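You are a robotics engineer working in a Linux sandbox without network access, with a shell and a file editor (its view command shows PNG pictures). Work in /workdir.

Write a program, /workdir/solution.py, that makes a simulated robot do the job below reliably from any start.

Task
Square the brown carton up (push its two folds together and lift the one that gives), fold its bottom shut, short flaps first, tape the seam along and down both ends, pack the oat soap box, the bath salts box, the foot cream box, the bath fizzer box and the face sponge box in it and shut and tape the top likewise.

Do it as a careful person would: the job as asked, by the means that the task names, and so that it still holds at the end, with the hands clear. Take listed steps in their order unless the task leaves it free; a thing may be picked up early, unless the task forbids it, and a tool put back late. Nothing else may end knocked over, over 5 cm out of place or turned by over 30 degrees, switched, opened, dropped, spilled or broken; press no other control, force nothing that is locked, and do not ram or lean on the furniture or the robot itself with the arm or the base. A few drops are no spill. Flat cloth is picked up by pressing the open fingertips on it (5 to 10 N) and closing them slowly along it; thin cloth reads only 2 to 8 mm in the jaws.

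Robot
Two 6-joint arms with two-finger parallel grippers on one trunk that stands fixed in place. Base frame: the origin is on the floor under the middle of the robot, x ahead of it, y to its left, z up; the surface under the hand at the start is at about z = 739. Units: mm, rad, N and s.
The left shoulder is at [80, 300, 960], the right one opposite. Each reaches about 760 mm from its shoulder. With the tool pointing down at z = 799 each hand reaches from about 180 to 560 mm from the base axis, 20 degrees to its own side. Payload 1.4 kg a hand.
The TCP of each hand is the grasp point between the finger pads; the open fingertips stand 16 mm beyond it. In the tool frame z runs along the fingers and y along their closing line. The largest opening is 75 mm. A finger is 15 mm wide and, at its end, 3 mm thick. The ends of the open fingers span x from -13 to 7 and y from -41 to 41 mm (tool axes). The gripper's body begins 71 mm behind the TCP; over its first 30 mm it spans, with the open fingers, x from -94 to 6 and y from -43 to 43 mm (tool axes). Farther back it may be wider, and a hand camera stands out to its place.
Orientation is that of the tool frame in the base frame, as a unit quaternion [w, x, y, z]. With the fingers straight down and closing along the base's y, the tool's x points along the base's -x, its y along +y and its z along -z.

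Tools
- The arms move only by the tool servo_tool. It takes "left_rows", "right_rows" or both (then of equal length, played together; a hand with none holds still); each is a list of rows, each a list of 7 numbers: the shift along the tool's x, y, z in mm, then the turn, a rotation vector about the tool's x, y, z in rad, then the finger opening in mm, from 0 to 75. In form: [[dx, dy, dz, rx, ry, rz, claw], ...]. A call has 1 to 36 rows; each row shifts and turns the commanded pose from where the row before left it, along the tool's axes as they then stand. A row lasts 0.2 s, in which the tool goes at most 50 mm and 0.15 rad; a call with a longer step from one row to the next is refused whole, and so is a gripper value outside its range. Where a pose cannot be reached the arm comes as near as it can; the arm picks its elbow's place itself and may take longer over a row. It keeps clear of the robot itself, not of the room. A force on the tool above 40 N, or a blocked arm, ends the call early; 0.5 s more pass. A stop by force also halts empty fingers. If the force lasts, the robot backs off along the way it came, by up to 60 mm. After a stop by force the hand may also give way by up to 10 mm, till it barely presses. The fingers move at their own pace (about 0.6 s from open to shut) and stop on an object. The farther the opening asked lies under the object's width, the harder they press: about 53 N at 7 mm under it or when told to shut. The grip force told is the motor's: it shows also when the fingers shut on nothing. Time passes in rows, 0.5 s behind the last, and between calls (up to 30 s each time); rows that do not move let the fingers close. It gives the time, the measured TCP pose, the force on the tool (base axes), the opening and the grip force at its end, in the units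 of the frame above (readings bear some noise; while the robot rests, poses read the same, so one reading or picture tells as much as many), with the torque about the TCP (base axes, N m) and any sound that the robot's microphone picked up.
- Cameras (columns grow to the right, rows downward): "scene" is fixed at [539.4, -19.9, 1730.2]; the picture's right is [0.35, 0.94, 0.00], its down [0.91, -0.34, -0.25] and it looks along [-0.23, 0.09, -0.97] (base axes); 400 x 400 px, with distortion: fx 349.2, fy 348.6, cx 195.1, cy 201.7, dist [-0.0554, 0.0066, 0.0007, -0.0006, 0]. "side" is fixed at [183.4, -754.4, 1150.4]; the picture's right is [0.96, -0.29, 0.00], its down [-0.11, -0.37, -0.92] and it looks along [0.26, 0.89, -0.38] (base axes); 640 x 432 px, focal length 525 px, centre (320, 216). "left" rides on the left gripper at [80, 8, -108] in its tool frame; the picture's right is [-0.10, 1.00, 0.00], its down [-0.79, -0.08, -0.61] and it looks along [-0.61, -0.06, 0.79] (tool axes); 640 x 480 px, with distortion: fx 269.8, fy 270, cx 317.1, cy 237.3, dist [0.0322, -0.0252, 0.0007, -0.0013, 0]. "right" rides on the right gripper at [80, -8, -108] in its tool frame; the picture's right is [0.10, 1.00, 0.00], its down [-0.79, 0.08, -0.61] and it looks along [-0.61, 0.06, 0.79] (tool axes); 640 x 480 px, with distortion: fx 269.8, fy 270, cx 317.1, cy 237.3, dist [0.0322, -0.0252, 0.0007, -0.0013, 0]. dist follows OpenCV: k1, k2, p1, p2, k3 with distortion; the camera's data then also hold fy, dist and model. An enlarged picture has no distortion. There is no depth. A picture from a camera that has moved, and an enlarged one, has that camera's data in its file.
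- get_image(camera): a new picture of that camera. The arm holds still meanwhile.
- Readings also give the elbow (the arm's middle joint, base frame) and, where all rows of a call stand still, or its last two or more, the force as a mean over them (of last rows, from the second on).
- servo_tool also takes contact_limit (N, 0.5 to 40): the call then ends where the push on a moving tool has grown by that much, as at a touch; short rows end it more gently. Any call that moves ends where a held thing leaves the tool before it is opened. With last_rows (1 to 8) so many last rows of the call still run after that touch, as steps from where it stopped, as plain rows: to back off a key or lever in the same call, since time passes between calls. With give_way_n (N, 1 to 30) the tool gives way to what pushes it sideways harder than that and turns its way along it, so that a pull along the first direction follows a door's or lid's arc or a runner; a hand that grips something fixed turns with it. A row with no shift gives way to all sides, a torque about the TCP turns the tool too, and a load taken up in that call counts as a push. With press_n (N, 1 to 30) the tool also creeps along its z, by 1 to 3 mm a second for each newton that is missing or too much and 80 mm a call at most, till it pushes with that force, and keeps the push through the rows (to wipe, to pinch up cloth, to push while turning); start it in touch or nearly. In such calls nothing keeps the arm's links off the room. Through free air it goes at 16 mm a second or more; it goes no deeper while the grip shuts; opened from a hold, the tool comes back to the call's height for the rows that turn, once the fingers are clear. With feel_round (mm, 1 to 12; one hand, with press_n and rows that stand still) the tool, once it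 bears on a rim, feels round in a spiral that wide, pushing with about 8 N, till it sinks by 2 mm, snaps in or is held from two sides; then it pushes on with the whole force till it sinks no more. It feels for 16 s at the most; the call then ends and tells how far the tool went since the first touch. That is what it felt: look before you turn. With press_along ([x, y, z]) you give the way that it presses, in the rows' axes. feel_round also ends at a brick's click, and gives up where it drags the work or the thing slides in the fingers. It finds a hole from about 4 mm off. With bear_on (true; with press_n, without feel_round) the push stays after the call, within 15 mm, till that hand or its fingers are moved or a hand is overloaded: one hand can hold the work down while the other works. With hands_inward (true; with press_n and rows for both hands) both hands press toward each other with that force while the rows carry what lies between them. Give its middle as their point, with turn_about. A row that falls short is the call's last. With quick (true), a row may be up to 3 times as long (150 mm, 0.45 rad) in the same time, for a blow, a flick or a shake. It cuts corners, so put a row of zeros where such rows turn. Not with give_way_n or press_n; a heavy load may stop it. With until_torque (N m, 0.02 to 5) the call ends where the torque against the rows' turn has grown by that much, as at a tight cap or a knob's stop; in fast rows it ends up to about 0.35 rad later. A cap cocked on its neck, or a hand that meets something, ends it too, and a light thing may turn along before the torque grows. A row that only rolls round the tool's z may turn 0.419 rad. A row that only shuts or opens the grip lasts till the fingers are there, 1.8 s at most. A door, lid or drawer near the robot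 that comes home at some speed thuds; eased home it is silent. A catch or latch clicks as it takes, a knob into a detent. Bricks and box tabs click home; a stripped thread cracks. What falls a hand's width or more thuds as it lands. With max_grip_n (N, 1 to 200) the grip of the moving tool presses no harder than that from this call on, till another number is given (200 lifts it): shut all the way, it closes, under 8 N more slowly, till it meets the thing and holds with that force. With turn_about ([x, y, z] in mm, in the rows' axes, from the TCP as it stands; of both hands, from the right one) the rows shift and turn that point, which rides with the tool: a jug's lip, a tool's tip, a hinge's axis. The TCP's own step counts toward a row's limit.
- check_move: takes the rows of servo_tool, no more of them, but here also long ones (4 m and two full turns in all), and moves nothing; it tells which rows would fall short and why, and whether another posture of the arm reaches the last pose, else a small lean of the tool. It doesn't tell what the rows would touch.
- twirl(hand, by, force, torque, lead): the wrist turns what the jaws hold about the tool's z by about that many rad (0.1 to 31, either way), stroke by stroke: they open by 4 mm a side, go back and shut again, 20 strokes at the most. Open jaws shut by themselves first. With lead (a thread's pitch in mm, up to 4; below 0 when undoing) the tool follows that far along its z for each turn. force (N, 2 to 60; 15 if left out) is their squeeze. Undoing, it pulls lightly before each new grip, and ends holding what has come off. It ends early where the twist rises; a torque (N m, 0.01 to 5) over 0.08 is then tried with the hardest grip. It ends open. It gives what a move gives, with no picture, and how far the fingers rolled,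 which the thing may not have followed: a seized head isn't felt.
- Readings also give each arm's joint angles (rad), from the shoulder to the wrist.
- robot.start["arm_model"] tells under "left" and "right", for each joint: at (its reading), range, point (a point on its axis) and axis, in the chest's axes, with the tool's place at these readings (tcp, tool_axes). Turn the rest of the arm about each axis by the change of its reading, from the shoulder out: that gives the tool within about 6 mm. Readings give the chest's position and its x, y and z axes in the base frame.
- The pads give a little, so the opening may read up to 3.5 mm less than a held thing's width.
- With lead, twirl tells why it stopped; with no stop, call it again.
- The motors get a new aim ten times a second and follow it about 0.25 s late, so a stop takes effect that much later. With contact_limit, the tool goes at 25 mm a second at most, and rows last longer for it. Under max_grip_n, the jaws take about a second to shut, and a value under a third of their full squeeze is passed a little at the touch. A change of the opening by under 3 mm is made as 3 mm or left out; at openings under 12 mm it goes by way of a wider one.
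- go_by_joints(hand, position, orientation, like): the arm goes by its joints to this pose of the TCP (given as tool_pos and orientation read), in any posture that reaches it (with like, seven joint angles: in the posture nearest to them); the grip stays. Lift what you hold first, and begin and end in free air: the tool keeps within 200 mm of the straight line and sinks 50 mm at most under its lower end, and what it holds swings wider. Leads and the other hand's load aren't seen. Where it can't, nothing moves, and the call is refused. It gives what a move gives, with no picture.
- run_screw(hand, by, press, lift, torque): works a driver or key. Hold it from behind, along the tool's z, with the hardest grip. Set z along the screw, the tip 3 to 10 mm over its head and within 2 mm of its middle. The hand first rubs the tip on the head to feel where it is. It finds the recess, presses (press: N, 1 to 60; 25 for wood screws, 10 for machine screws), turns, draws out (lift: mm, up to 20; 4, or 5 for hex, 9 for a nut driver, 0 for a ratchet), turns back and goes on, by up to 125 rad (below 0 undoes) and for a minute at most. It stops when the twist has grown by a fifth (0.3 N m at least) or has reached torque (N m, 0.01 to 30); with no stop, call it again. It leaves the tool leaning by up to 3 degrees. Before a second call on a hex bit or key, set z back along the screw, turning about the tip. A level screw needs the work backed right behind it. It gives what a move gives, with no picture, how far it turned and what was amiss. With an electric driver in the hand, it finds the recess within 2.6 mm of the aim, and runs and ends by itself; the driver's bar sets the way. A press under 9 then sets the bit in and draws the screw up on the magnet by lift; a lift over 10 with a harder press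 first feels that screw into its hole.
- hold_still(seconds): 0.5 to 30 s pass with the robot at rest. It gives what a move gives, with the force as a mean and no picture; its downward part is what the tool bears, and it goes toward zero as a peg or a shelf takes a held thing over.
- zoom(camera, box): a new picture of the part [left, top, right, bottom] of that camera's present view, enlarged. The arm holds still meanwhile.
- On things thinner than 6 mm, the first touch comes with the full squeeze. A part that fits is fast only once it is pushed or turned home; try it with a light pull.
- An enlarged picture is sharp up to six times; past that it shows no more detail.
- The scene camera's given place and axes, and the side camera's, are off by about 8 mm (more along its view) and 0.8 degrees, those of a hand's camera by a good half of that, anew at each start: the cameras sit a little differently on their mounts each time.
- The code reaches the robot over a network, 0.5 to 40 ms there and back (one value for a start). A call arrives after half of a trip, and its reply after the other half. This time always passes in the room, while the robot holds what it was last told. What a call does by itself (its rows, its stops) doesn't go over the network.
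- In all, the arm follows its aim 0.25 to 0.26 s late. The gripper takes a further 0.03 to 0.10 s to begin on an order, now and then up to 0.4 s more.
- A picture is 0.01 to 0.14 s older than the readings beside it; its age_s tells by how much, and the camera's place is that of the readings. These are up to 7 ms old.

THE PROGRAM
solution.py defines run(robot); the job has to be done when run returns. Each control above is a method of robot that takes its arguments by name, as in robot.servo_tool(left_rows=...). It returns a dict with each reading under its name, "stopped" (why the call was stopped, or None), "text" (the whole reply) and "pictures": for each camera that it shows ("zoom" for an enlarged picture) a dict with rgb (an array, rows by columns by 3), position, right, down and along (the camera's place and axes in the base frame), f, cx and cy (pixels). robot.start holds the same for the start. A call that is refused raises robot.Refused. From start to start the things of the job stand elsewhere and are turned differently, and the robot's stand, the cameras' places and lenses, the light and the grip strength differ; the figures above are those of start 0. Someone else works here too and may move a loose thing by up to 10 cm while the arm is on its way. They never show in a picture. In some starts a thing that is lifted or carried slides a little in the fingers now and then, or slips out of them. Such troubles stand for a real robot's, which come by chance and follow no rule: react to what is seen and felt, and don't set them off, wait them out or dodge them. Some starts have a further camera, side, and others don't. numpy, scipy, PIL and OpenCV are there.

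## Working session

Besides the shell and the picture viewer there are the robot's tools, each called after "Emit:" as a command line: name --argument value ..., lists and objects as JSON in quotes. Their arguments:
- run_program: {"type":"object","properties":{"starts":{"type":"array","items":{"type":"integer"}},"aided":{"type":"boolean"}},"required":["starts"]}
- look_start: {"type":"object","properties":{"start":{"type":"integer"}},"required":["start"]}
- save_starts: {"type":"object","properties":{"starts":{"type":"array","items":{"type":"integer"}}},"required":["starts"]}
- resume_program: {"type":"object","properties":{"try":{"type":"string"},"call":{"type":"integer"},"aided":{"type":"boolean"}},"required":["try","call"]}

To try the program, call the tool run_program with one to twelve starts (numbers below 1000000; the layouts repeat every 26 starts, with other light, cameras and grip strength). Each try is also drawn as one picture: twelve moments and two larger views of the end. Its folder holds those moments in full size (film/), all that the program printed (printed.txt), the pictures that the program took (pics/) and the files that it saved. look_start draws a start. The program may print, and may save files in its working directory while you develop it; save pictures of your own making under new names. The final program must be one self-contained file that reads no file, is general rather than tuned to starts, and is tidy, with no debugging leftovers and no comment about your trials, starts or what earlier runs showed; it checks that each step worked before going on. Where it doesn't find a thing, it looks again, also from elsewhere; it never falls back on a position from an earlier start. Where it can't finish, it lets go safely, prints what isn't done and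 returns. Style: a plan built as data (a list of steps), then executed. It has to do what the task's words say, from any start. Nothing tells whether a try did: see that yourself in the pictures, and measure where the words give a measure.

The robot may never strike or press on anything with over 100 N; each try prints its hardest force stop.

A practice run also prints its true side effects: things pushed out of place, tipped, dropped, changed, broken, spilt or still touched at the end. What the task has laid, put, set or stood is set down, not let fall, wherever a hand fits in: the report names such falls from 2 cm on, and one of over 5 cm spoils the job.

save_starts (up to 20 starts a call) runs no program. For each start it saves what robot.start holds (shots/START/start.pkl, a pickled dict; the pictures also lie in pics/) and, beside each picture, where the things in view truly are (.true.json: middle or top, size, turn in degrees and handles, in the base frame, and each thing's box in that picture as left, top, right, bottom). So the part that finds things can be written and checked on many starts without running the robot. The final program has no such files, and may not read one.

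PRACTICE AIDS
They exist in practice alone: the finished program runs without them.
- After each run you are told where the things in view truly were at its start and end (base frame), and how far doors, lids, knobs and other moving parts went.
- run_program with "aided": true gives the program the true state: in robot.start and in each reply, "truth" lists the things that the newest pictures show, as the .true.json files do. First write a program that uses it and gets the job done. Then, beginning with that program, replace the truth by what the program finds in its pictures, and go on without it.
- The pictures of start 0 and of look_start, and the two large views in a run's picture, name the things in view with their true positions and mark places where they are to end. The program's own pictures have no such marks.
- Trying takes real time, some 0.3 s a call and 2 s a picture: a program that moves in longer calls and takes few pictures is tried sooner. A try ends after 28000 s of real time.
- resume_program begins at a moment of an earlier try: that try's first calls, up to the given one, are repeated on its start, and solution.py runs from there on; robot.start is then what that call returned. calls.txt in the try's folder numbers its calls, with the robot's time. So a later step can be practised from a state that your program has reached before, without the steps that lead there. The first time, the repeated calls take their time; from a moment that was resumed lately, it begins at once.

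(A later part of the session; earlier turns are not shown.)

View /workdir/runs/077_start4/film.png

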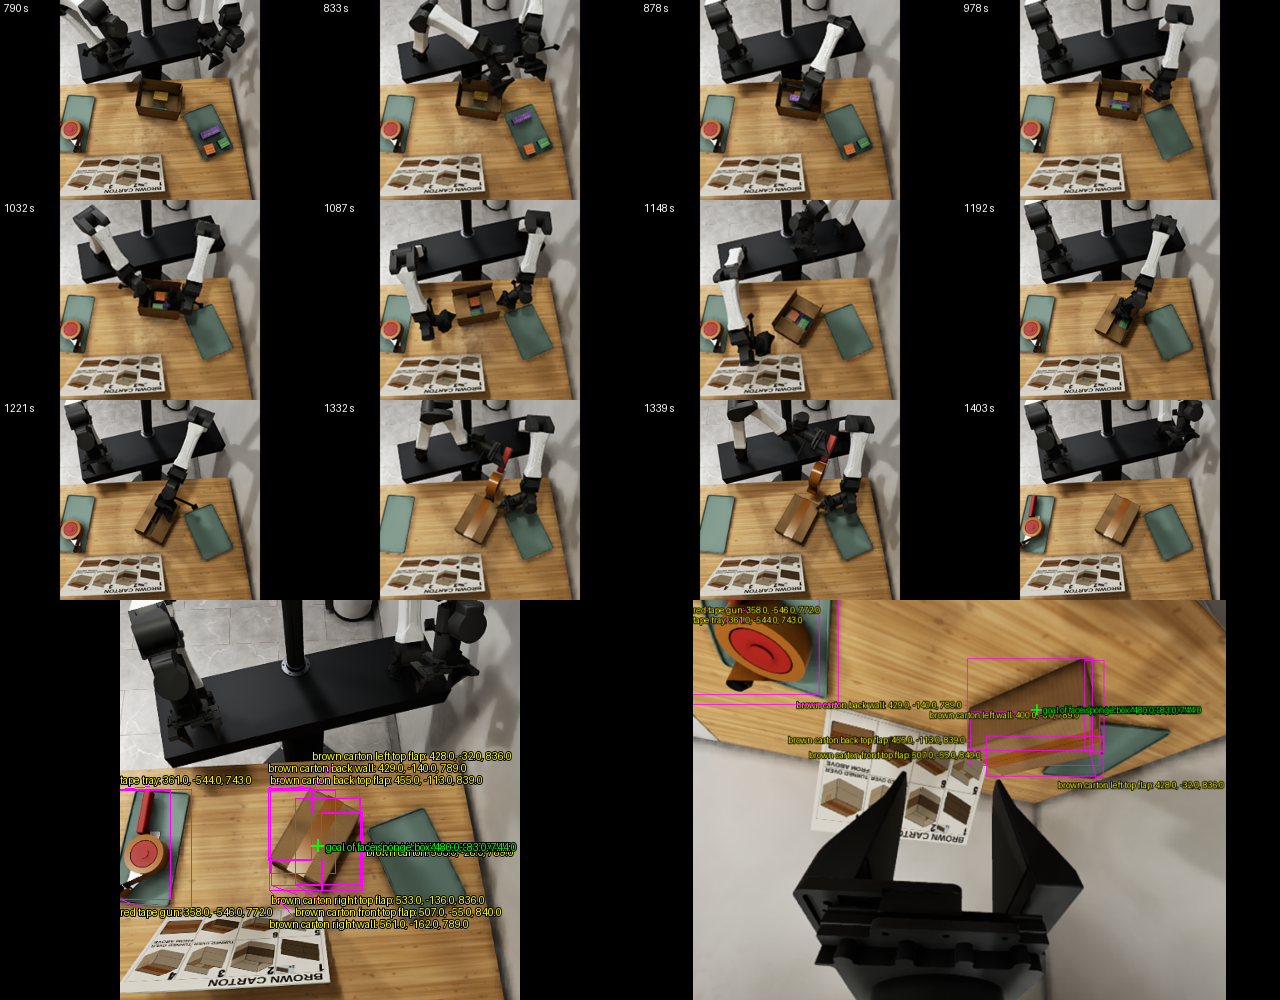

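```bash
cd /workdir && cat src/a_geometry.py src/b_motion.py
```

```text
import contextlib
import functools
import itertools
import math
import re
from collections import namedtuple

import cv2
import numpy as np
from scipy import ndimage, optimize
from scipy.spatial.transform import Rotation

# ---------------------------------------------------------------- geometry

EX, EY, UP = np.eye(3)
ZERO = np.zeros(3)
SIDE = {"left": 1, "right": -1}
OTHER = {"left": "right", "right": "left"}


class Failed(Exception):
    """A step did not reach its goal."""


def vec(*parts):
    return np.array(parts, float)


def norm(v):
    return np.sqrt(np.square(v).sum(-1))


def unit(v):
    v = np.asarray(v, float)
    return v / norm(v)[..., None]


def cos(degrees):
    return np.cos(np.radians(degrees))


def sin(degrees):
    return np.sin(np.radians(degrees))


def heading(v):
    return np.degrees(np.arctan2(v[1], v[0]))


def wrap(degrees, period=360):
    return (degrees + period / 2) % period - period / 2


def turn(axis, degrees):
    return cv2.Rodrigues(unit(axis) * math.radians(degrees))[0]


def turn_vector(R):
    return Rotation.from_matrix(R).as_rotvec()


def axes(z, x):
    """The frame with this z whose x lies nearest to the given one."""
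    z = unit(z)
    x = unit(x - z * np.dot(x, z))
    y = z[1] * x[2] - z[2] * x[1], z[2] * x[0] - z[0] * x[2], z[0] * x[1] - z[1] * x[0]
    return np.array([x, y, z]).T


class Pose:
    def __init__(self, p=ZERO, R=np.eye(3)):
        self.p, self.R = np.array(p, float), R

    def __matmul__(self, other):
        if isinstance(other, Pose):
            return Pose(self.p + self.R @ other.p, self.R @ other.R)
        return self.p + np.asarray(other, float) @ self.R.T

    def __add__(self, shift):
        return Pose(self.p + shift, self.R)

    def inverse(self):
        return Pose(-self.R.T @ self.p, self.R.T)

    def toward(self, other, share):
        step = Rotation.from_rotvec(turn_vector(self.R.T @ other.R) * share)
        return Pose(self.p + (other.p - self.p) * share, self.R @ step.as_matrix())

    def back(self, distance):
        return self + -distance * self.R[:, 2]


def apart(a, b):
    """How far two poses lie apart, with a degree counted as 2 mm."""
    return norm(a.p - b.p) + 2 * np.degrees(norm(turn_vector(a.R.T @ b.R)))


Block = namedtuple("Block", "pose half")


def block_gap(balls, block):
    """Least distance from balls (..., n, 4) to a block."""
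    d = np.abs((balls[..., :3] - block.pose.p) @ block.pose.R) - block.half
    return (norm(np.maximum(d, 0)) + np.minimum(d.max(-1), 0) - balls[..., 3]).min(-1)


def ball_gap(a, b):
    p, q = a[..., :3], b[..., :3]
    square = (p * p).sum(-1)[..., None] + (q * q).sum(-1)[..., None, :]
    square = square - 2 * p @ np.swapaxes(q, -1, -2)
    return (np.sqrt(np.abs(square)) - a[..., None, 3] - b[..., None, :, 3]).min((-1, -2))


# ---------------------------------------------------------------- arm model

SHOULDER = vec(60, 300, 960)
UPPER_ARM, FOREARM, WRIST_LINK, ELBOW_BEND = 264, 252.2, 74, 0.24
WRIST_TO_TCP = vec(44, 0, 166.3)
TIP = vec(0, 0, 16)
FINGERTIP_BALLS = 6
JOINT_LOW = vec(-2.58, -1.535, 0.035, -1.535, 0.035, -2.059)
JOINT_HIGH = vec(3.02, 2.059, 3.054, 1.535, 3.106, 2.059)
JOINT_STIFFNESS = vec(80, 80, 80, 10, 10, 10) * 1000
ROBOT_BLOCKS = [Block(Pose((60, 0, 862)), vec(120, 415, 31)),
                Block(Pose((0, 0, 1300)), vec(45, 45, 420))]


def forward(hand, q):
    """Tool places, tool axes and link points for joint angles (..., 6)."""
    q = np.asarray(q, float)[..., None]
    s = -SIDE[hand]
    ahead = np.cos(q[..., 0, :]) * EX + s * np.sin(q[..., 0, :]) * EY
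    across = np.cos(q[..., 0, :]) * EY - s * np.sin(q[..., 0, :]) * EX

    def along(angle):
        return ahead * np.cos(angle) + UP * np.sin(angle)

    a1 = np.pi / 2 - q[..., 1, :]
    a2 = a1 - q[..., 2, :] + ELBOW_BEND
    a3 = a2 - q[..., 3, :] - ELBOW_BEND
    shoulder = SHOULDER * (1, -s, 1) + 20 * ahead
    elbow = shoulder + UPPER_ARM * along(a1)
    pitch = elbow + FOREARM * along(a2)
    link, out = along(a3), along(a3 + np.pi / 2)
    wrist = pitch + WRIST_LINK * link
    yaw, roll = q[..., 4, :] - np.pi / 2, q[..., 5, :]
    z = link * np.cos(yaw) - s * across * np.sin(yaw)
    side = across * np.cos(yaw) + s * link * np.sin(yaw)
    x = -out * np.cos(roll) + s * side * np.sin(roll)
    y = side * np.cos(roll) + s * out * np.sin(roll)
    R = np.stack([x, y, z], -1)
    return wrist + R @ WRIST_TO_TCP, R, (shoulder, elbow, pitch, wrist, along(a2 + np.pi / 2), out)


def tool_pose(hand, q):
    return Pose(*forward(hand, q)[:2])


def joints(hand, pose):
    """Joint angles for a tool pose, and a margin to the stretched and the folded arm."""
    s = -SIDE[hand]
    vx, vy, vz = (pose.p - pose.R @ WRIST_TO_TCP - SHOULDER * (1, -s, 1)).tolist()
    swing, radius = math.atan2(vy, vx), math.hypot(vx, vy)
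    ahead, across, up = (turn(UP, -math.degrees(swing)) @ pose.R).tolist()
    a3 = math.atan2(up[2], ahead[2])
    a3 -= 2 * math.pi * (a3 > 2)
    out = [u * math.cos(a3) - a * math.sin(a3) for a, u in zip(ahead, up)]
    far, high = radius - 20 - WRIST_LINK * math.cos(a3), vz - WRIST_LINK * math.sin(a3)
    span = math.hypot(far, high)
    bend = math.acos(min(1, (span ** 2 - UPPER_ARM ** 2 - FOREARM ** 2) / (2 * UPPER_ARM * FOREARM))
                     if span > 20 else -1)
    a1 = math.atan2(high, far) + math.atan2(FOREARM * math.sin(bend),
                                            UPPER_ARM + FOREARM * math.cos(bend))
    q = vec(s * swing, math.pi / 2 - a1, bend + ELBOW_BEND, a1 - bend - a3 - ELBOW_BEND,
            math.atan2(math.hypot(ahead[2], up[2]), s * across[2]), math.atan2(s * out[1], -out[0]))
    return q, min(512 - span, radius - 90) / 150


def joint_torque(hand, q, point, force):
    """Joint torques (N mm) that put out a force at a point given in the tool frame."""
    p, R, _ = forward(hand, q + 1e-5 * np.eye(7, 6, -1))
    places = p + R @ point
    return (places[1:] - places[0]) @ force / 1e-5


@functools.lru_cache(maxsize=64)
def hand_balls(hand, grip):
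    """Balls (x, y, z, radius) that fill the gripper, from its tips on, and its camera."""
    finger = [(0, 14, 2), (0, 6, 3), (-3, -4, 4), (-2, -15, 5), (-14, -15, 5), (-2, -30, 7),
              (-18, -30, 7), (-30, -32, 6), (-3, -46, 9), (-25, -46, 9), (-48, -48, 8),
              (-5, -62, 11), (-30, -62, 11), (-55, -62, 10), (-80, -63, 9)]
    balls = [(x, s * (grip / 2 + r), z, r) for x, z, r in finger for s in (-1, 1)]
    balls += [(-44, 0, z, 31) for z in (-100, -125, -150, -175)] + [(-85, 0, -105, 14)]
    balls += [(x, y, -84, 14) for x in (-82, -57, -32, -6) for y in (-30, 0, 30)]
    balls += [(x, SIDE[hand] * x / 10, 0.12 * x - 122, 7) for x in (0, 15, 30, 45, 60)]
    return np.array(balls + [(86, 8 * SIDE[hand], -116, 16)], float)


def arm_balls(hand, q, carried):
    """Balls of the whole arm at joint angles (n, 6), with those that the tool carries."""
    p, R, (shoulder, elbow, pitch, wrist, over, out) = forward(hand, q)
    links = [(shoulder + (elbow - shoulder) * t, 40) for t in np.linspace(0.3, 1, 5)]
    links += [(elbow + (pitch - elbow) * t + 55 * (1 - t) * over, 36) for t in np.linspace(0, 1, 8)]
    links += [(wrist + 45 * out, 30), (wrist + 68 * out, 31),
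              (pitch + (wrist - pitch) / 3 + 25 * out, 28)]
    centres = np.concatenate([p[:, None] + carried[:, :3] @ np.swapaxes(R, 1, 2),
                              np.stack([c for c, _ in links], 1)], 1)
    radii = np.concatenate([carried[:, 3], [r for _, r in links]])
    return np.dstack([centres, np.broadcast_to(radii, centres.shape[:2])])
from a_geometry import *

# ---------------------------------------------------------------- motion

Aim = namedtuple("Aim", "pose grip force near", defaults=(None, ZERO, ()))
Aim.__doc__ = """A tool pose, the finger opening, the force to put on the work there,
and the blocks that nothing but shut fingertips may touch."""
Load = namedtuple("Load", "names grasp balls weight centre contact")
Load.__doc__ = """What a hand carries: the names of its blocks, the tool's pose on it, and in the
tool frame the balls that fill it, its weight's centre and the point that does the work."""
NO_LOAD = Load((), Pose(), np.zeros((0, 4)), 0, ZERO, TIP)
DOWN = axes(-UP, -EX)
TURNS = [turn(UP, way) @ turn(EY, -lean) @ turn(UP, roll - way) @ DOWN
         for lean in range(0, 76, 15)
         for way in np.linspace(0, 360, max(1, round(22 * sin(lean))), endpoint=False)
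         for roll in range(0, 360, 30)]
PARKED = vec(0.1, -0.7, 2.1, 1.15, 1.57, 0)


def tip_at(point, R):
    return Pose(point - R @ TIP, R)


def shifted(path, by):
    return [aim._replace(pose=aim.pose + by) for aim in path]


class Arm:
    """One arm. Its poses are true ones; its joint angles and its command are the motors'."""

    def __init__(self, hand):
        self.hand = hand
        self.base, self.offsets = Pose(), np.zeros(6)
        self.aim = self.command = None
        self.load, self.push, self.astray = NO_LOAD, ZERO, False

    def pose_at(self, q):
        return self.base @ tool_pose(self.hand, q + self.offsets)

    def solve(self, pose):
        """Joint angles for a pose, and how far (rad) they are from any limit."""
        q, margin = joints(self.hand, self.base.inverse() @ pose)
        q -= self.offsets
        return q, min(margin, *(q - JOINT_LOW).tolist(), *(JOINT_HIGH - q).tolist())

    def joints(self):
        return self.solve(self.aim.pose)[0]

    def yielding(self, aim):
        """The joint angles under whose command the soft joints come to rest at the aim."""
        q = self.solve(aim.pose)[0]
        torque = joint_torque(self.hand, q + self.offsets, self.load.contact, aim.force)
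        torque += joint_torque(self.hand, q + self.offsets, self.load.centre, UP * self.load.weight)
        return np.clip(q + torque / JOINT_STIFFNESS, JOINT_LOW, JOINT_HIGH)

    def balls(self, q, grip=None):
        grip = self.aim.grip if grip is None else grip
        carried = np.vstack([hand_balls(self.hand, grip), self.load.balls])
        balls = arm_balls(self.hand, np.atleast_2d(q) + self.offsets, carried)
        balls[..., :3] = self.base @ balls[..., :3]
        return balls


class Rig:
    """The robot, its last readings and the blocks that its arms keep clear of."""

    def __init__(self, robot):
        self.robot = robot
        self.reading = robot.start
        self.arms = {h: Arm(h) for h in SIDE}
        self.blocks = {}
        self.sounds = []
        self.random = np.random.default_rng(0)
        self.take_stock()

    def take_stock(self):
        """Take the measured poses for the commanded ones."""
        for h, arm in self.arms.items():
            arm.command, arm.astray = self.read_pose(h), False
            arm.aim = Aim(self.pose(h), 0 if arm.load.weight else min(75, max(0, self.width(h))))

    def read_pose(self, hand):
        w, x, y, z = self.reading[hand + "_orientation"]
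        return Pose(self.reading[hand + "_tool_pos"], Rotation.from_quat([x, y, z, w]).as_matrix())

    def angles(self, hand):
        return joints(hand, self.read_pose(hand))[0]

    def pose(self, hand):
        return self.arms[hand].pose_at(self.angles(hand))

    def width(self, hand):
        return self.reading[hand + "_width"]

    def force(self, hand):
        return vec(*self.reading.get(hand + "_mean force", self.reading[hand + "_force"]))

    def wait(self, seconds):
        self.reading = self.robot.hold_still(seconds=seconds)

    def move(self, paths, speed=25, rest=0):
        """Lead the hands through lists of aims, together, at so many mm a row."""
        paths = {h: [p] if isinstance(p, Aim) else p for h, p in paths.items()}
        tracks = {h: [self.arms[h].aim] for h in paths}
        for i in range(max(map(len, paths.values()))):
            legs, count = {}, 1
            for h, path in paths.items():
                a, b = tracks[h][-1], path[min(i, len(path) - 1)]
                legs[h] = a, b
                contact = self.arms[h].load.contact
                count = max(count, norm(b.pose.p - a.pose.p) / speed, norm(b.force - a.force) / 4,
                            norm(b.pose @ contact - a.pose @ contact) / speed,
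                            norm(turn_vector(a.pose.R.T @ b.pose.R)) / min(0.13, speed / 150))
            count = int(np.ceil(count - 1e-6))
            for h, (a, b) in legs.items():
                pivot = Pose(self.arms[h].load.contact)
                tracks[h] += [Aim((a.pose @ pivot).toward(b.pose @ pivot, t) @ pivot.inverse(),
                                  a.grip if b.grip is None else b.grip,
                                  a.force + (b.force - a.force) * t)
                              for t in np.arange(1, count + 1) / count]
        steps = [{h: track[k] for h, track in tracks.items()}
                 for k in range(1, len(tracks[next(iter(tracks))]))]
        self.play(steps + steps[-1:] * rest)

    def play(self, steps, **options):
        rows = {h: [] for h in steps[0]}
        for step in steps:
            commands = {h: tool_pose(h, self.arms[h].yielding(aim)) for h, aim in step.items()}
            jumps = [self.arms[h].command.inverse() @ c for h, c in commands.items()]
            count = 1 + int(max(max(norm(j.p) / 49, norm(turn_vector(j.R)) / 0.147) for j in jumps))
            for h, aim in step.items():
                arm = self.arms[h]
                first = arm.command
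                for t in np.arange(1, count + 1) / count:
                    command = first.toward(commands[h], t)
                    row = arm.command.inverse() @ command
                    rows[h].append([float(v) for v in (*row.p, *turn_vector(row.R), aim.grip)])
                    arm.command, arm.aim, arm.push = command, aim, aim.force
        for k in range(0, len(next(iter(rows.values()))), 36):
            self.reading = self.robot.servo_tool(**{h + "_rows": r[k:k + 36] for h, r in rows.items()}, **options)
            self.sounds += re.findall(r"\w+", str(self.reading.get("heard", "")))
            trouble = self.reading["stopped"]
            for h, arm in self.arms.items():
                arm.astray |= h + " hand out of reach" in self.reading["text"]
                if arm.load.weight and (self.width(h) < 12 or h + " hand): the held thing left" in str(trouble)):
                    trouble, arm.load = "the %s has slipped from the fingers" % arm.load.names[0], NO_LOAD
            if self.reading["stopped"]:
                self.take_stock()
            if trouble:
                raise Failed(trouble)

    def resync(self, hand):
        """After a row that fell short, bring the robot's command back to the one kept here."""
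        arm = self.arms[hand]
        if arm.astray:
            x, y, z, w = Rotation.from_matrix(arm.command.R).as_quat().tolist()
            with contextlib.suppress(self.robot.Refused):
                self.reading = self.robot.go_by_joints(hand=hand, position=arm.command.p.tolist(),
                                                       orientation=[w, x, y, z])
                arm.astray = False

    def shift(self, hand, by, **options):
        aim = self.arms[hand].aim
        self.move({hand: Aim(aim.pose + by, aim.grip)}, **options)

    def grip(self, hand, opening, force=200):
        self.play([{hand: self.arms[hand].aim._replace(grip=opening)}] * 3, max_grip_n=force)

    def lag(self, hand, aim):
        contact = self.arms[hand].load.contact
        return aim.pose @ contact - self.pose(hand) @ contact

    def steer(self, hand, path, speed, limit=20):
        """Follow a path aim by aim, making up for where the soft arm comes to rest; gives the last lag."""
        trim = ZERO
        for aim in path:
            self.move({hand: aim._replace(pose=aim.pose + trim)}, speed, rest=1)
            lag = self.lag(hand, aim)
            if norm(lag) > limit:
                raise Failed("the %s hand has met something on its way" % hand)
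            trim = np.clip(trim + 0.7 * lag, -8, 8)
        return lag

    def lead(self, paths, speed):
        """Follow paths with a thing between both hands' tips, squeezing along the line between them."""
        trims, swing = {h: ZERO for h in SIDE}, np.eye(3)
        for pair in zip(*(paths[h] for h in SIDE)):
            aims = dict(zip(SIDE, pair))
            self.move({h: aim._replace(pose=aim.pose + trims[h], force=swing @ aim.force)
                       for h, aim in aims.items()}, speed, rest=1)
            lags = {h: self.lag(h, aim) * (1, 1, 0) for h, aim in aims.items()}
            line = pair[0].pose @ TIP - pair[1].pose @ TIP
            askew = lags["left"] - lags["right"]
            trims = {h: np.clip(trims[h] + 0.5 * (lags[h] - s * unit(line) * (askew @ unit(line)) / 2), -30, 30)
                     for h, s in SIDE.items()}
            swing = turn(UP, heading(line - askew) - heading(line))
            self.lags = getattr(self, "lags", [])[-12:] + ["%d,%d/%d,%d" % (*lags["left"][:2], *lags["right"][:2])]  # DEV
            if max(map(norm, lags.values())) > 45:
                raise Failed("the fingertips have slipped")

    def gaps(self, hand, q, grip=None, ignore=()):
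        """Clearance (mm) of the arm at each of the joint angles."""
        balls = self.arms[hand].balls(q, grip)
        ignore = (*ignore, *self.arms[hand].load.names)
        blocks = ROBOT_BLOCKS + [b for name, b in self.blocks.items() if name not in ignore]
        gaps = [block_gap(balls, block) for block in blocks]
        if "other arm" not in ignore:
            other = self.arms[OTHER[hand]]
            gaps.append(ball_gap(balls, other.balls(other.joints())) - 10)
        return np.min(gaps, 0)

    def ease(self, paths, ignore=(), beat=-np.inf):
        """How easily the paths can be followed; below zero they cannot."""
        score, angles = 1, {}
        for h, path in paths.items():
            angles[h] = []
            for aim in path:
                q, margin = self.arms[h].solve(aim.pose)
                score = min(score, margin - 0.05)
                if score <= beat:
                    return score
                angles[h].append(q)
        for h, path in paths.items():
            for aim, q in zip(path, angles[h]):
                if aim.near and score > beat:
                    balls = self.arms[h].balls(q, aim.grip)[:, 0 if aim.grip else FINGERTIP_BALLS:]
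                    score = min(score, *(block_gap(balls, block)[0] / 25 for block in aim.near))
        if score <= beat:
            return score
        grips = {h: max(a.grip or 0 for a in path) for h, path in paths.items()}
        if len(paths) == 2:
            ignore = (*ignore, "other arm")
            left, right = (arm.balls(angles[h] + [arm.yielding(aim) for aim in paths[h]], grips[h])
                           for h, arm in self.arms.items())
            score = min(score, (ball_gap(left, right).min() - 8) / 50)
        for h in paths:
            score = min(score, self.gaps(h, angles[h], grips[h], ignore).min() / 60)
        return score

    def best(self, make, options, ignore=(), enough=np.inf, least=-np.inf):
        """The easiest of the paths that make(*option) gives: (ease, option, paths)."""
        best = (least, None, None)
        for option in options:
            paths = make(*option)
            score = self.ease(paths, ignore, best[0]) if paths else least
            if score > best[0]:
                best = (score, option, paths)
            if score >= enough:
                break
        return best

    def route(self, hand, goal, grip, ignore):
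        """Joint angles that lead from the arm's aim to the goal through free air."""
        first = self.arms[hand].joints()
        ends = np.array([first, goal])
        weight = vec(450, 450, 400, 250, 200, 130) + 150 * bool(self.arms[hand].load.weight > 3)
        end_gaps = self.gaps(hand, ends, grip, ignore)

        def free(a, b, room):
            q = np.linspace(a, b, int(norm((b - a) * weight) / 20) + 2)
            away = norm((q[:, None] - ends) * weight)
            needed = np.minimum(room, (end_gaps - 3 + 0.1 * away).min(1))
            return all((self.gaps(hand, q[k::3], grip, ignore) >= needed[k::3]).all()
                       for k in (1, 0, 2)[:len(q)])

        def length(way):
            return norm(np.diff(way, axis=0) * weight).sum()

        low, high = JOINT_LOW + vec(.2, .8, .5, .1, .25, .1), JOINT_HIGH - vec(.2, .2, .1, .1, .25, .1)
        for room, spread in ((35, 0.5), (25, 0.8), (15, 1.2), (8, 1.2)):
            ways = [ends]
            for _ in range(300):
                size = spread * self.random.uniform(0.2, 1)
                common = self.random.normal(0, size, 6)
                shares = [(0.5,), (0.1, 0.9), (0, 1), (0.1,), (0.9,)][self.random.integers(5)]
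                vias = [first + (goal - first) * t + common + self.random.normal(0, size / 3, 6)
                        for t in shares]
                ways.append(np.array([first, *np.clip(vias, low, high), goal]))
            for way in sorted(ways, key=length):
                if all(free(a, b, room) for a, b in zip(way, way[1:])):
                    return way
        raise Failed("no free way for the %s arm" % hand)

    def travel(self, hand, aim, ignore=(), speed=40):
        """Go to an aim round everything known."""
        grip = self.arms[hand].aim.grip if aim.grip is None else aim.grip
        way = self.route(hand, self.arms[hand].solve(aim.pose)[0], grip, ignore)
        path = []
        for a, b in zip(way, way[1:]):
            line = np.linspace(a, b, 9)
            p, R, _ = forward(hand, line)
            rows = max(norm(np.diff(p + R @ self.arms[hand].load.contact, axis=0)).max() / speed,
                       norm(np.diff(p, axis=0)).max() / speed,
                       norm(turn_vector(np.swapaxes(R[:-1], 1, 2) @ R[1:])).max() / 0.125,
                       np.abs(b - a).max() / 8 / 0.2) * 8.4
            path += [Aim(self.arms[hand].pose_at(q), grip) for q in np.linspace(a, b, int(rows) + 2)[1:]]
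            path.append(path[-1])
        self.resync(hand)
        self.move({hand: path}, speed)
        self.resync(hand)

    def park(self, *hands):
        for h in hands or SIDE:
            if norm(self.arms[h].joints() - PARKED) > 0.02:
                self.travel(h, Aim(self.arms[h].pose_at(PARKED)))

    def withdraw(self):
        """Ease off whatever the hands press on, and raise them till they are clear."""
        paths = {}
        for h, arm in self.arms.items():
            paths[h] = [Aim(arm.aim.pose + -15 * arm.push / max(norm(arm.push), 1), arm.aim.grip)]
            while len(paths[h]) < 11 and self.gaps(h, arm.solve(paths[h][-1].pose)[0], None, ["other arm"]) < 15:
                higher = paths[h][-1].pose.back(8) + 14 * UP
                if arm.solve(higher)[1] < 0:
                    break
                paths[h].append(Aim(higher, arm.aim.grip))
        self.move(paths, 12)
```

```bash
cd /workdir && cat src/e_paths.py src/f_bench.py
```

```text
from d_find import *

# ---------------------------------------------------------------- paths of the hands
# Each function gives {hand: [aims]}; the first aim of a path is clear of the work.


def tip_aim(frame, point, R, grip=0, force=ZERO, near=()):
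    """An aim for the fingertips, with place, axes and force given in a frame."""
    return Aim(frame @ tip_at(vec(*point), R), grip, frame.R @ force, near)


def leaning(hand, point, lean):
    """Tool axes that point down and lean away from the hand's shoulder."""
    return turn(UP, heading(point - SHOULDER * (1, SIDE[hand], 1))) @ turn(EY, -lean) @ DOWN


def sliding(body, course, hand, point, out, force, lean, tilt):
    """One of two fingertips that lead a body through some poses; it bears on a point of a side."""
    def aim(at, gap, lift, push):
        normal = at.R @ out
        R = turn(np.cross(UP, normal), tilt) @ leaning(hand, at @ point, lean)
        near = [body._replace(pose=at @ course[0].inverse() @ body.pose)]
        return Aim(tip_at(at @ point + gap * normal + lift * UP, R), 0, -push * normal, near)

    steps = [(course[0], 30, 50, 0), (course[0], 12, 0, 0), *((at, 0, 0, force) for at in course)]
    return {hand: [aim(*step) for step in steps + [(course[-1], 12, 0, 0), (course[-1], 30, 50, 0)]]}


def squaring(carton, lean, ahead, along):
    """Down beside both folds, into them, up with the right one, and on till the carton is square."""
    table, start = carton.flat @ Pose((-75, along, -7)), 90 - carton.skew

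    def aim(s, point, force=ZERO, angle=0):
        return tip_aim(table, point, axes(vec(s * sin(lean), ahead + angle / 400, -cos(lean)), -EY), 0, force)

    def corner(angle):
        return vec(112 + 150 * cos(angle), 0, 4 + 150 * sin(angle))

    def squeeze(angle):
        return np.interp(angle, (35, 50, 70, 90), (17, 11, 8, 7)) * unit(corner(angle) + (110, 0, -4))

    fold, other, push = vec(-113, 0, 2), corner(start) + (1, 0, -2), squeeze(start) * (1 if carton.is_flat else 0.4)
    left = [aim(1, fold + (-12, 0, 70)), aim(1, fold - 10 * EX, -2 * UP), aim(1, fold, vec(4, 0, -2)),
            aim(1, fold, push * EX - 3 * UP)]
    right = [aim(-1, other + (12, 0, 70)), aim(-1, other + 10 * EX, -2 * UP * carton.is_flat),
             aim(-1, other, -4 * unit(push)), aim(-1, other, -push)]
    for angle in np.maximum((10, 22, 35, 50, 70, 90), start):
        left.append(aim(1, fold, squeeze(angle) * EX - 2 * UP))
        right.append(aim(-1, corner(angle), -squeeze(angle), angle))
    return {"left": left, "right": right}


def overbending(flat, square):
    """Press the raised corner on, far past square, so that the creases set."""
    def aim(angle, down, left, lift=0):
        shift = flat.R @ (150 * cos(angle), 0, 150 * sin(angle) - 150 + lift)
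        return Aim(square.pose + shift, 0, -flat.R @ (left, 0, down))

    return {"right": [aim(92, 8, 3), aim(105, 10, 2.5), aim(120, 9, 2.5), aim(136, 8, 2.5),
                      *(aim(angle, 0, 0, 5) for angle in (135, 120, 105, 90)), aim(80, 0, 0, 45)]}


def flap_grasp(carton, side, bend, swing, flip):
    """The tool pose that holds a long flap by its faces."""
    flap = carton @ Pose((0, 77 * side, 51), turn(EX, side * bend))
    z = turn(EY, swing) @ -UP
    return flap @ Pose(62 * UP, axes(z, flip * np.cross(z, EY)))


def standing(first, last, hand, swing, flip, stages=6):
    """Take the upper long flap of the lying carton and tip it up about its far foot edge."""
    def aim(pose, bend, grip):
        return Aim(flap_grasp(pose, -1, bend, swing, flip), grip)

    before = aim(first + -15 * UP, -22, 70)._replace(near=Carton(first + -15 * UP, (0, 0, 0, -22)).panels()[4:8])
    edge = Pose((0, 79, -BRIM))
    path = [Aim(before.pose + first.R @ (0, -17, 42), 70), before, aim(first, -22, 20), aim(first, -22, 0)]
    for t in np.linspace(0, 1, stages + 1)[1:]:
        place = (first @ edge).toward(last @ edge, min(1, 1.5 * t)).p
        path.append(aim(Pose(place, first.toward(last, t).R) @ edge.inverse(), max(-22, 44 * t - 44), 0))
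    return {hand: path + [Aim(path[-1].pose.back(55), 40)]}


def short_folding(carton, hand, ahead, twist):
    """The slanted back of the fingers starts a short flap; their tips then press it far in."""
    s, path, near = SIDE[hand], [], Carton(carton.pose).panels()[5:8:2]
    for angle in (-10, 0, 15, 30, 45, 60, 80, 100, 120, 140):
        lean = np.interp(angle, (12, 62), (5 - abs(twist) / 10, 36))
        z = np.tan(np.radians([-s * lean, -np.interp(angle, (30, 100), (ahead, 0)), -45]))
        R = turn(UP, twist) @ axes(z, s * EX)
        hinge, back = vec(110 * s, 0, -4), R @ (-sin(42), 0, -cos(42))
        out, normal = vec(-s * sin(angle), 0, cos(angle)), vec(s * cos(angle), 0, sin(angle))
        point = hinge + np.interp(angle, (30, 60), (50, 55)) * out + 2 * normal
        if back @ normal < 0:
            point = hinge + 75 * out + 2 * normal - np.interp(angle, (0, 30), (36, 26)) * back
            normal = unit((s * back[2], 0, -s * back[0]))
        path.append(tip_aim(carton.top, point + 4 * normal, R, 0, -normal * np.clip(angle / 5, 0, 6), near))
    return {hand: [Aim(path[0].pose + carton.pose.R @ (40 * s, 0, 25), 0)] + path}


def roof_slope(R):
    """The angle from upright of the shut fingers' side that faces -x."""
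    corners = np.array([(x, y, -87) for x in (-78, 6) for y in (-18, 18)]) @ R.T
    return np.degrees(np.arctan2(-corners[:, 0], corners[:, 2])).max()


ROOFS = [(R, roof_slope(R)) for R in TURNS if 56 < roof_slope(R) < 68]


def long_folding(carton, side, hand, roof):
    """Fold one long flap in under the sloping side of the fingers."""
    R, slope = roof
    hinge = carton.top @ level(0, 77 * side, 0, 90 * side)
    yields = 85 if carton.flaps[2 + side] > 30 else 0
    other = carton.top @ Pose((0, -77 * side, 0), turn(EX, -side * yields)) @ Pose(37 * UP)
    near = [Block(other, vec(112, 2, 38)), Block(carton.pose, vec(114, 79, 47))]

    def aim(angle, force):
        out, face = vec(-sin(angle), 0, cos(angle)), max(angle, slope)
        point, normal = 45 * out, vec(cos(face), 0, sin(face))
        if angle < slope:
            point = 75 * out + np.interp(angle, (0, 55), (20, 30)) * vec(sin(slope), 0, -cos(slope))
        return tip_aim(hinge, point + 5 * normal, R, 0, -force * unit(normal + 0.7 * UP),
                       near if angle < 80 else ())

    path = [aim(*step) for step in ((0, 0), (15, 10), (35, 9), (55, 10), (70, 13), (88, 14), (60, 0))]
    return {hand: [Aim(path[0].pose + 60 * UP, 0), *path, Aim(path[-1].pose + hinge.R @ (25, 0, 70), 0)]}


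def holding(carton, lean):
    """One open finger on each long flap presses both shut."""
    top, middle = carton.top, 37.5 * (sin(carton.flaps[3]) - sin(carton.flaps[1]))
    R = axes(vec(-sin(lean), 0, -cos(lean)), EX)
    course = ((1, 100, 75, 0), (1, 66, 75, 0), (1, 45, 75, 3), (0.5, 25, 65, 8), (0, 4, 50, 17))
    return {"left": [tip_aim(top, (55, share * middle, z), R, grip, -force * UP)
                     for share, z, grip, force in course]}


def steadying(top, R, along):
    """The left fingertips press on the far edge of the shut carton, beside the gun's way."""
    near = [Block(top @ Pose(-51 * UP), vec(114, 79, 52))]
    course = (((along, -105, 50), 0), ((along, -56, 20), 0), ((along, -56, 5), 15))
    return {"left": [tip_aim(top, point, R, 0, -force * UP, near) for point, force in course]}


GUN_BALLS = np.array([(0, 0, z, 13) for z in (-18, 0, 18)] + [(-12, 22, z, 10) for z in (-18, 18)]
                     + [(HUB[0] + 29 * cos(a), HUB[1] + 29 * sin(a), 0, 28) for a in range(0, 360, 45)]
                     + [(-45, 12, 0, 26)] + [(x, HANDLE[1], 0, 17) for x in range(-170, -290, -28)], float)


def gun_grasp(lean, flip):
    return Pose((-202 - 9 * flip, HANDLE[1], 0), axes(vec(sin(lean), 0, -cos(lean)), -flip * EX))


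TAPING_GRASP = gun_grasp(8, -1)


Stroke = namedtuple("Stroke", "first last normal")
Stroke.__doc__ = "A run of the roller's middle between two (x, z, lean of the gun) over a face of the carton."
STRIP = [Stroke((-126, -58, 5), (-126, -6, 5), -EX), Stroke((-102, 15, 5), (-10, 15, 5), UP),
         Stroke((-18, 15, 5), (103, 15, 56), UP), Stroke((126, -9, 56), (126, -58, 56), EX)]
READY, TEAR = vec(-156, -66, 5), vec(150, 45, 56)


def gun_aim(top, place, grasp=TAPING_GRASP, force=ZERO):
    x, z, lean = place
    gun = Pose((x, 0, z), axes(EY, vec(-sin(lean), 0, -cos(lean))))
    return Aim(top @ gun @ grasp, 0, top.R @ force)


Slot = namedtuple("Slot", "side base gap depth")
Slot.__doc__ = """Where a box goes: toward which long wall, and how high it rests over the carton's floor;
how far over that it is let go, and how far down its sides the fingers reach."""
SLOTS = {"bath salts box": Slot(-1, 0, 10, 26), "oat soap box": Slot(1, 0, 12, 21),
         "foot cream box": Slot(0, 0, 14, 16), "face sponge box": Slot(-1, 38, 7, 19),
         "bath fizzer box": Slot(1, 32, 7, 24)}
FLOOR, BRIM = -45, 126
GENTLY = 28
SLIP = (6, 1, 2, 6)


def facings(half):
    """The turns of the tool over a box in which the jaws span it."""
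    return [yaw for yaw in (0, 180, 90, 270) if half[0 if yaw % 180 else 1] < 30]


def gift_grasp(half, slot, facing, tilt, cant=0):
    """The tool pose on a box, tilted about the jaws' line and canted across it."""
    R = turn(EX, cant) @ turn(EY, tilt) @ axes(-UP, EX)
    along = -1.4 * tilt if abs(tilt) < 10 else 6 * sin(tilt)
    return level(0, 0, 0, facing) @ tip_at(vec(along, 0, half[2] - slot.depth), R)


def load(name, half, grasp):
    """The load that the tape gun is, or a box of this half size."""
    thing = grasp.inverse()
    if name in GIFTS:
        corners = thing @ np.array(list(itertools.product(*zip(8 - half, half - 8))))
        return Load((name,), grasp, np.column_stack([corners, np.full(8, 10)]), 1, thing.p, TIP)
    balls = np.column_stack([thing @ GUN_BALLS[:, :3], GUN_BALLS[:, 3]])
    return Load((name, "handle"), grasp, balls, 4.6, thing @ (-125, 45, -3), thing.p)


def entering(carton, hand, pose, hang, entry):
    """Down between the flaps to a tool pose in the carton; over them the tool leans outward by entry."""
    near = [Block(at, half + (2, 3, 0)) for at, half in carton.panels()[:8]]

    def aim(z, inward, lean):
        at = carton.pose @ (pose + (0, -inward * pose.p[1], z - pose.p[2]))
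        return Aim(Pose(at.p, leaning(hand, at.p, lean) @ leaning(hand, at.p, 0).T @ at.R), 0, ZERO, near)

    return {hand: [aim(BRIM + hang + 22, 0.3, entry), aim(BRIM - 5, 0.3, 0.6 * entry),
                   aim(BRIM - 55, 0.3, 0.15 * entry), aim(pose.p[2] + 28, 0, 0), aim(pose.p[2], 0, 0)]}


def placing(carton, half, slot, hand, lean, tilt, yaw, entry):
    box = Pose((0, slot.side * (24 + 1.15 * lean), FLOOR + slot.base + slot.gap + half[2]),
               turn(EX, slot.side * lean) @ turn(UP, yaw))
    return entering(carton, hand, box @ gift_grasp(half, slot, 0, tilt), 2 * half[2] + half[0] * sin(entry), entry)


def spreading(carton, across, hand, yaw, entry):
    """The shut fingers go down between the two outer boxes."""
    return entering(carton, hand, tip_at(vec(0, across, FLOOR + 23), turn(UP, yaw) @ DOWN), 20, entry)
from e_paths import *

# ---------------------------------------------------------------- what is on the table

SURVEY = [(-0.03, 0.13, 2.53, -0.35, 1.13, 1.62), (-0.01, 0.46, 1.95, 0.53, 0.68, 1.43),
          (1.0, 0.56, 0.96, 1.33, 1.82, 1.69), (0.84, 0.83, 0.83, 1.18, 1.72, -0.83),
          (0.89, -0.08, 2.62, 0, 2.41, -1.8), (0.24, 0.25, 1.26, 1.36, 1.21, -1.45)]
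EASY = 0.25
MOVES = sorted((0.08 * any((x, y, yaw)) + math.hypot(x, y, 2 * yaw) / 3000, x, y, yaw)
               for x in range(-180, 181, 30) for y in range(-240, 241, 40) for yaw in range(-80, 81, 8))
Ways = namedtuple("Ways", "make options load", defaults=(NO_LOAD,))
Ways.__doc__ = "The paths make(*option) that would do a thing, with this load in the right hand."


def ways(make, *choices, load=NO_LOAD):
    return Ways(make, list(itertools.product(*choices)), load)


class Bench:
    """Keeps track of the things on the table, and chooses places and paths among them."""

    def __init__(self, robot):
        self.rig = Rig(robot)
        self.eyes = Eyes(self.rig)
        self.table = self.height = self.carton = self.gun = self.gun_home = None
        self.guesses, self.packed = [], {}

    def note(self, *what, **how):  # DEV
        pass  # DEV

    def survey(self):
        rig, eyes, height = self.rig, self.eyes, 739
        rig.blocks = {"table": Block(Pose((900, 0, 750)), vec(750, 1200, 80)),
                      "leaflet": Block(Pose((800, 0, 850)), vec(240, 900, 400)),
                      "wall": Block(Pose((400, 580, 1000)), vec(900, 200, 900))}
        rig.park("right", "left")
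        views = [eyes.look("scene", vec(520, y, height), 560) for y in (-330, 0, 330)]
        more = []
        for h, target in (("left", vec(470, 330, height)), ("right", vec(430, -520, height))):
            for q in SURVEY:
                rig.travel(h, Aim(tool_pose(h, q), 75))
                more.append(eyes.look(h))
            eyes.peer(h, target, 390)
            views.append(eyes.look(h))
            rig.park(h)
            views.append(eyes.look(h))
        self.height = eyes.calibrate(views + more, height)
        self.note("survey", views=views + more)  # DEV
        self.table = table = find_table(views + more, self.height)
        rig.blocks = {"table": table, "leaflet": find_leaflet(views, table),
                      "wall": Block(table.pose @ Pose((0, table.half[1] + 200, 0)), vec(1500, 200, 1500))}
        self.take_inventory(views)

    def take_inventory(self, views):
        blocks, table = self.rig.blocks, self.table
        self.gun = table.pose @ Pose(table.half * (0, -0.8, 1))
        self.see_gun(views)
        self.gun_home = self.gun
        blocks["tape tray"] = find_tray(views, (170, 335, 12), self.gun @ Pose((-140, 50, -29)))
        spots = [spot(views, name, table, 22, 30, self.screens()) for name in GIFTS]
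        places = [place for place, amount in spots if amount > 0.3]
        middle = np.median(places or [table.pose @ (table.half * (-0.5, 0.6, 1)) + 22 * UP], 0)
        close = self.eyes.watch(middle, hands=["left"])
        blocks["gift tray"] = tray = find_tray(views + close, (190, 280, 12), Pose(middle - 16 * UP))
        for name in GIFTS:
            blocks[name] = tray
            self.see_gift(name, views + close)
        x, y, _ = (tray.pose.p + self.gun @ HANDLE) / 2
        self.guesses = [lying(level(x, y, self.height + 7, heading(self.gun @ HUB - tray.pose.p)), 0)]
        self.see_carton(views)

    def screens(self):
        return [block for name, block in self.rig.blocks.items()
                if name in ("leaflet", "tape gun", "handle", "carton")]

    def seek(self, what, find, place, views):
        """Find a thing in the given views, else in new ones of its place, else of those beside it."""
        places = [place + y * self.table.pose.R[:, 1] for y in (0, 130, -130)]
        for views in itertools.chain([views] if views else [], map(self.eyes.watch, places)):
            found = find(views, 48) or find(views, 160)
            self.note(what, views=views, found=found)  # DEV
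            if found:
                return found
        raise Failed("the %s is not to be seen" % what)

    def see_gun(self, views=None):
        self.mark("tape gun", self.seek("tape gun", lambda views, _: find_gun(views, self.table),
                                        self.gun @ HUB, views))

    def see_gift(self, name, views=None):
        blocks = self.rig.blocks
        x, y, _ = place = blocks[name].pose.p

        def find(views, reach):
            area = self.table if reach > 100 else Block(Pose((x, y, self.height)), vec(130, 130, 0))
            return find_gift(views, area, name, blocks["gift tray"], self.screens())
        blocks[name] = self.seek(name, find, place, views)

    def see(self, name, views=None):
        """Find the tape gun or a box again; gives its pose."""
        if name in GIFTS:
            self.see_gift(name, views)
        else:
            self.see_gun(views)
        return self.place(name)

    def place(self, name):
        return self.rig.blocks[name].pose if name in GIFTS else self.gun

    def mark(self, name, pose):
        blocks = self.rig.blocks
        if name in GIFTS:
            blocks[name] = blocks[name]._replace(pose=pose)
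        else:
            self.gun = pose
            blocks[name] = Block(pose @ Pose((-75, 51, 0)), vec(87, 64, 29))
            blocks["handle"] = Block(pose @ Pose(HANDLE), vec(63, 11, 16))

    def see_packed(self, names, views):
        """Note where in the carton's frame those of some boxes lie that show in it."""
        carton = self.carton
        for name in names:
            floor = Block(carton.pose @ Pose((FLOOR + SLOTS[name].base - 7) * UP), vec(100, 65, 0))
            box = find_gift(views, floor, name, None, carton.panels()[:8])
            self.note(name, views=views, found=box)  # DEV
            if box:
                self.packed[name] = box._replace(pose=carton.pose.inverse() @ box.pose)
                self.rig.blocks.pop(name, None)

    def see_load(self, hand, pivot, spread):
        """Measure how a load has shifted in the fingers, and turned about a point of the tool's frame."""
        arm, tool = self.rig.arms[hand], self.rig.pose(hand)
        name, views = arm.load.names[0], [self.eyes.look(hand)]
        views[0].free[:] = np.inf
        half = self.rig.blocks[name].half
        shape, tint = (solid(2 * half), name) if name in GIFTS else (reel_shape, None)

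        def held(x):
            return Pose(pivot + x[:3], turn(EY, x[3])) @ Pose(-pivot) @ arm.load.grasp.inverse()

        x = Tracer(views, tint).refine(lambda x: shape(tool @ held(x)), spread)
        arm.load = load(name, half, held(x * (1, 0, 1, 1)).inverse())
        self.note("load", option=tuple(x.round(1)), views=views)  # DEV
        return norm(x[:3])

    def see_carton(self, views=None):
        """Find the carton in whichever of the guessed states fits best."""
        def find(views, reach):
            tracer = Tracer(views)
            fits = [find_carton(tracer, guess, reach) for guess in self.guesses]
            carton, support = max(fits, key=lambda fit: fit[1])
            self.supports = [fit[1] for fit in fits]  # DEV
            return carton if support > 0.48 else None
        self.expect(self.seek("carton", find, self.guesses[0].pose.p, views))

    def expect(self, carton, *others):
        self.carton, self.guesses = carton, [carton, *others]
        self.rig.blocks["carton"] = carton.bounds()

    def rate(self, ways, ignore=(), **limits):
        """The ease of the best of some ways, its option and its paths."""
        arm = self.rig.arms["right"]
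        held, arm.load = arm.load, ways.load
        best = self.rig.best(ways.make, ways.options, ("carton", "other arm", *ignore), **limits)
        arm.load = held
        return best

    def choose(self, purpose, ways, ignore=(), enough=EASY + 0.1):
        """The option and the paths of the best of some ways."""
        ease, option, paths = self.rate(ways, ignore, least=-0.15, enough=enough)
        self.note(purpose, ease=ease, option=option)  # DEV
        if not paths:
            raise Failed("the arms have no room for " + purpose)
        return option, paths

    def room(self, block, own="carton"):
        """How far a block on the table is from the table's edge and from other things."""
        points = stretches([block]).mean(1)
        inside = (self.table.half - np.abs(self.table.pose.inverse() @ points))[:, :2].min()
        balls = np.column_stack([points, np.full(len(points), 8)])
        others = [b for name, b in self.rig.blocks.items() if name not in ("table", own)]
        return min(inside, *(block_gap(balls, other) for other in others + ROBOT_BLOCKS))

    def station(self, carton, needs, space=lambda carton: [carton], best=-0.3):
        """A place near a carton's with room for space(carton), where needs(carton) can be done."""
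        found = carton
        for cost, x, y, yaw in MOVES:
            least = best + cost
            if least >= EASY:
                break
            moved = carton._replace(pose=Pose(carton.pose.p + (x, y, 0), turn(UP, yaw) @ carton.pose.R))
            ease = min(EASY, *(self.room(state.bounds()) / 80 for state in space(moved)))
            for need in needs(moved) if ease > least else ():
                ease = min(ease, self.rate(need, ["table"], enough=ease, least=least)[0])
                if ease <= least:
                    break
            if ease > least:
                best, found = ease - cost, moved
        self.note("station", ease=best, option=(*found.pose.p[:2], heading(found.pose.R[:, 0]), apart(found.pose, carton.pose)))  # DEV
        return found, best
```

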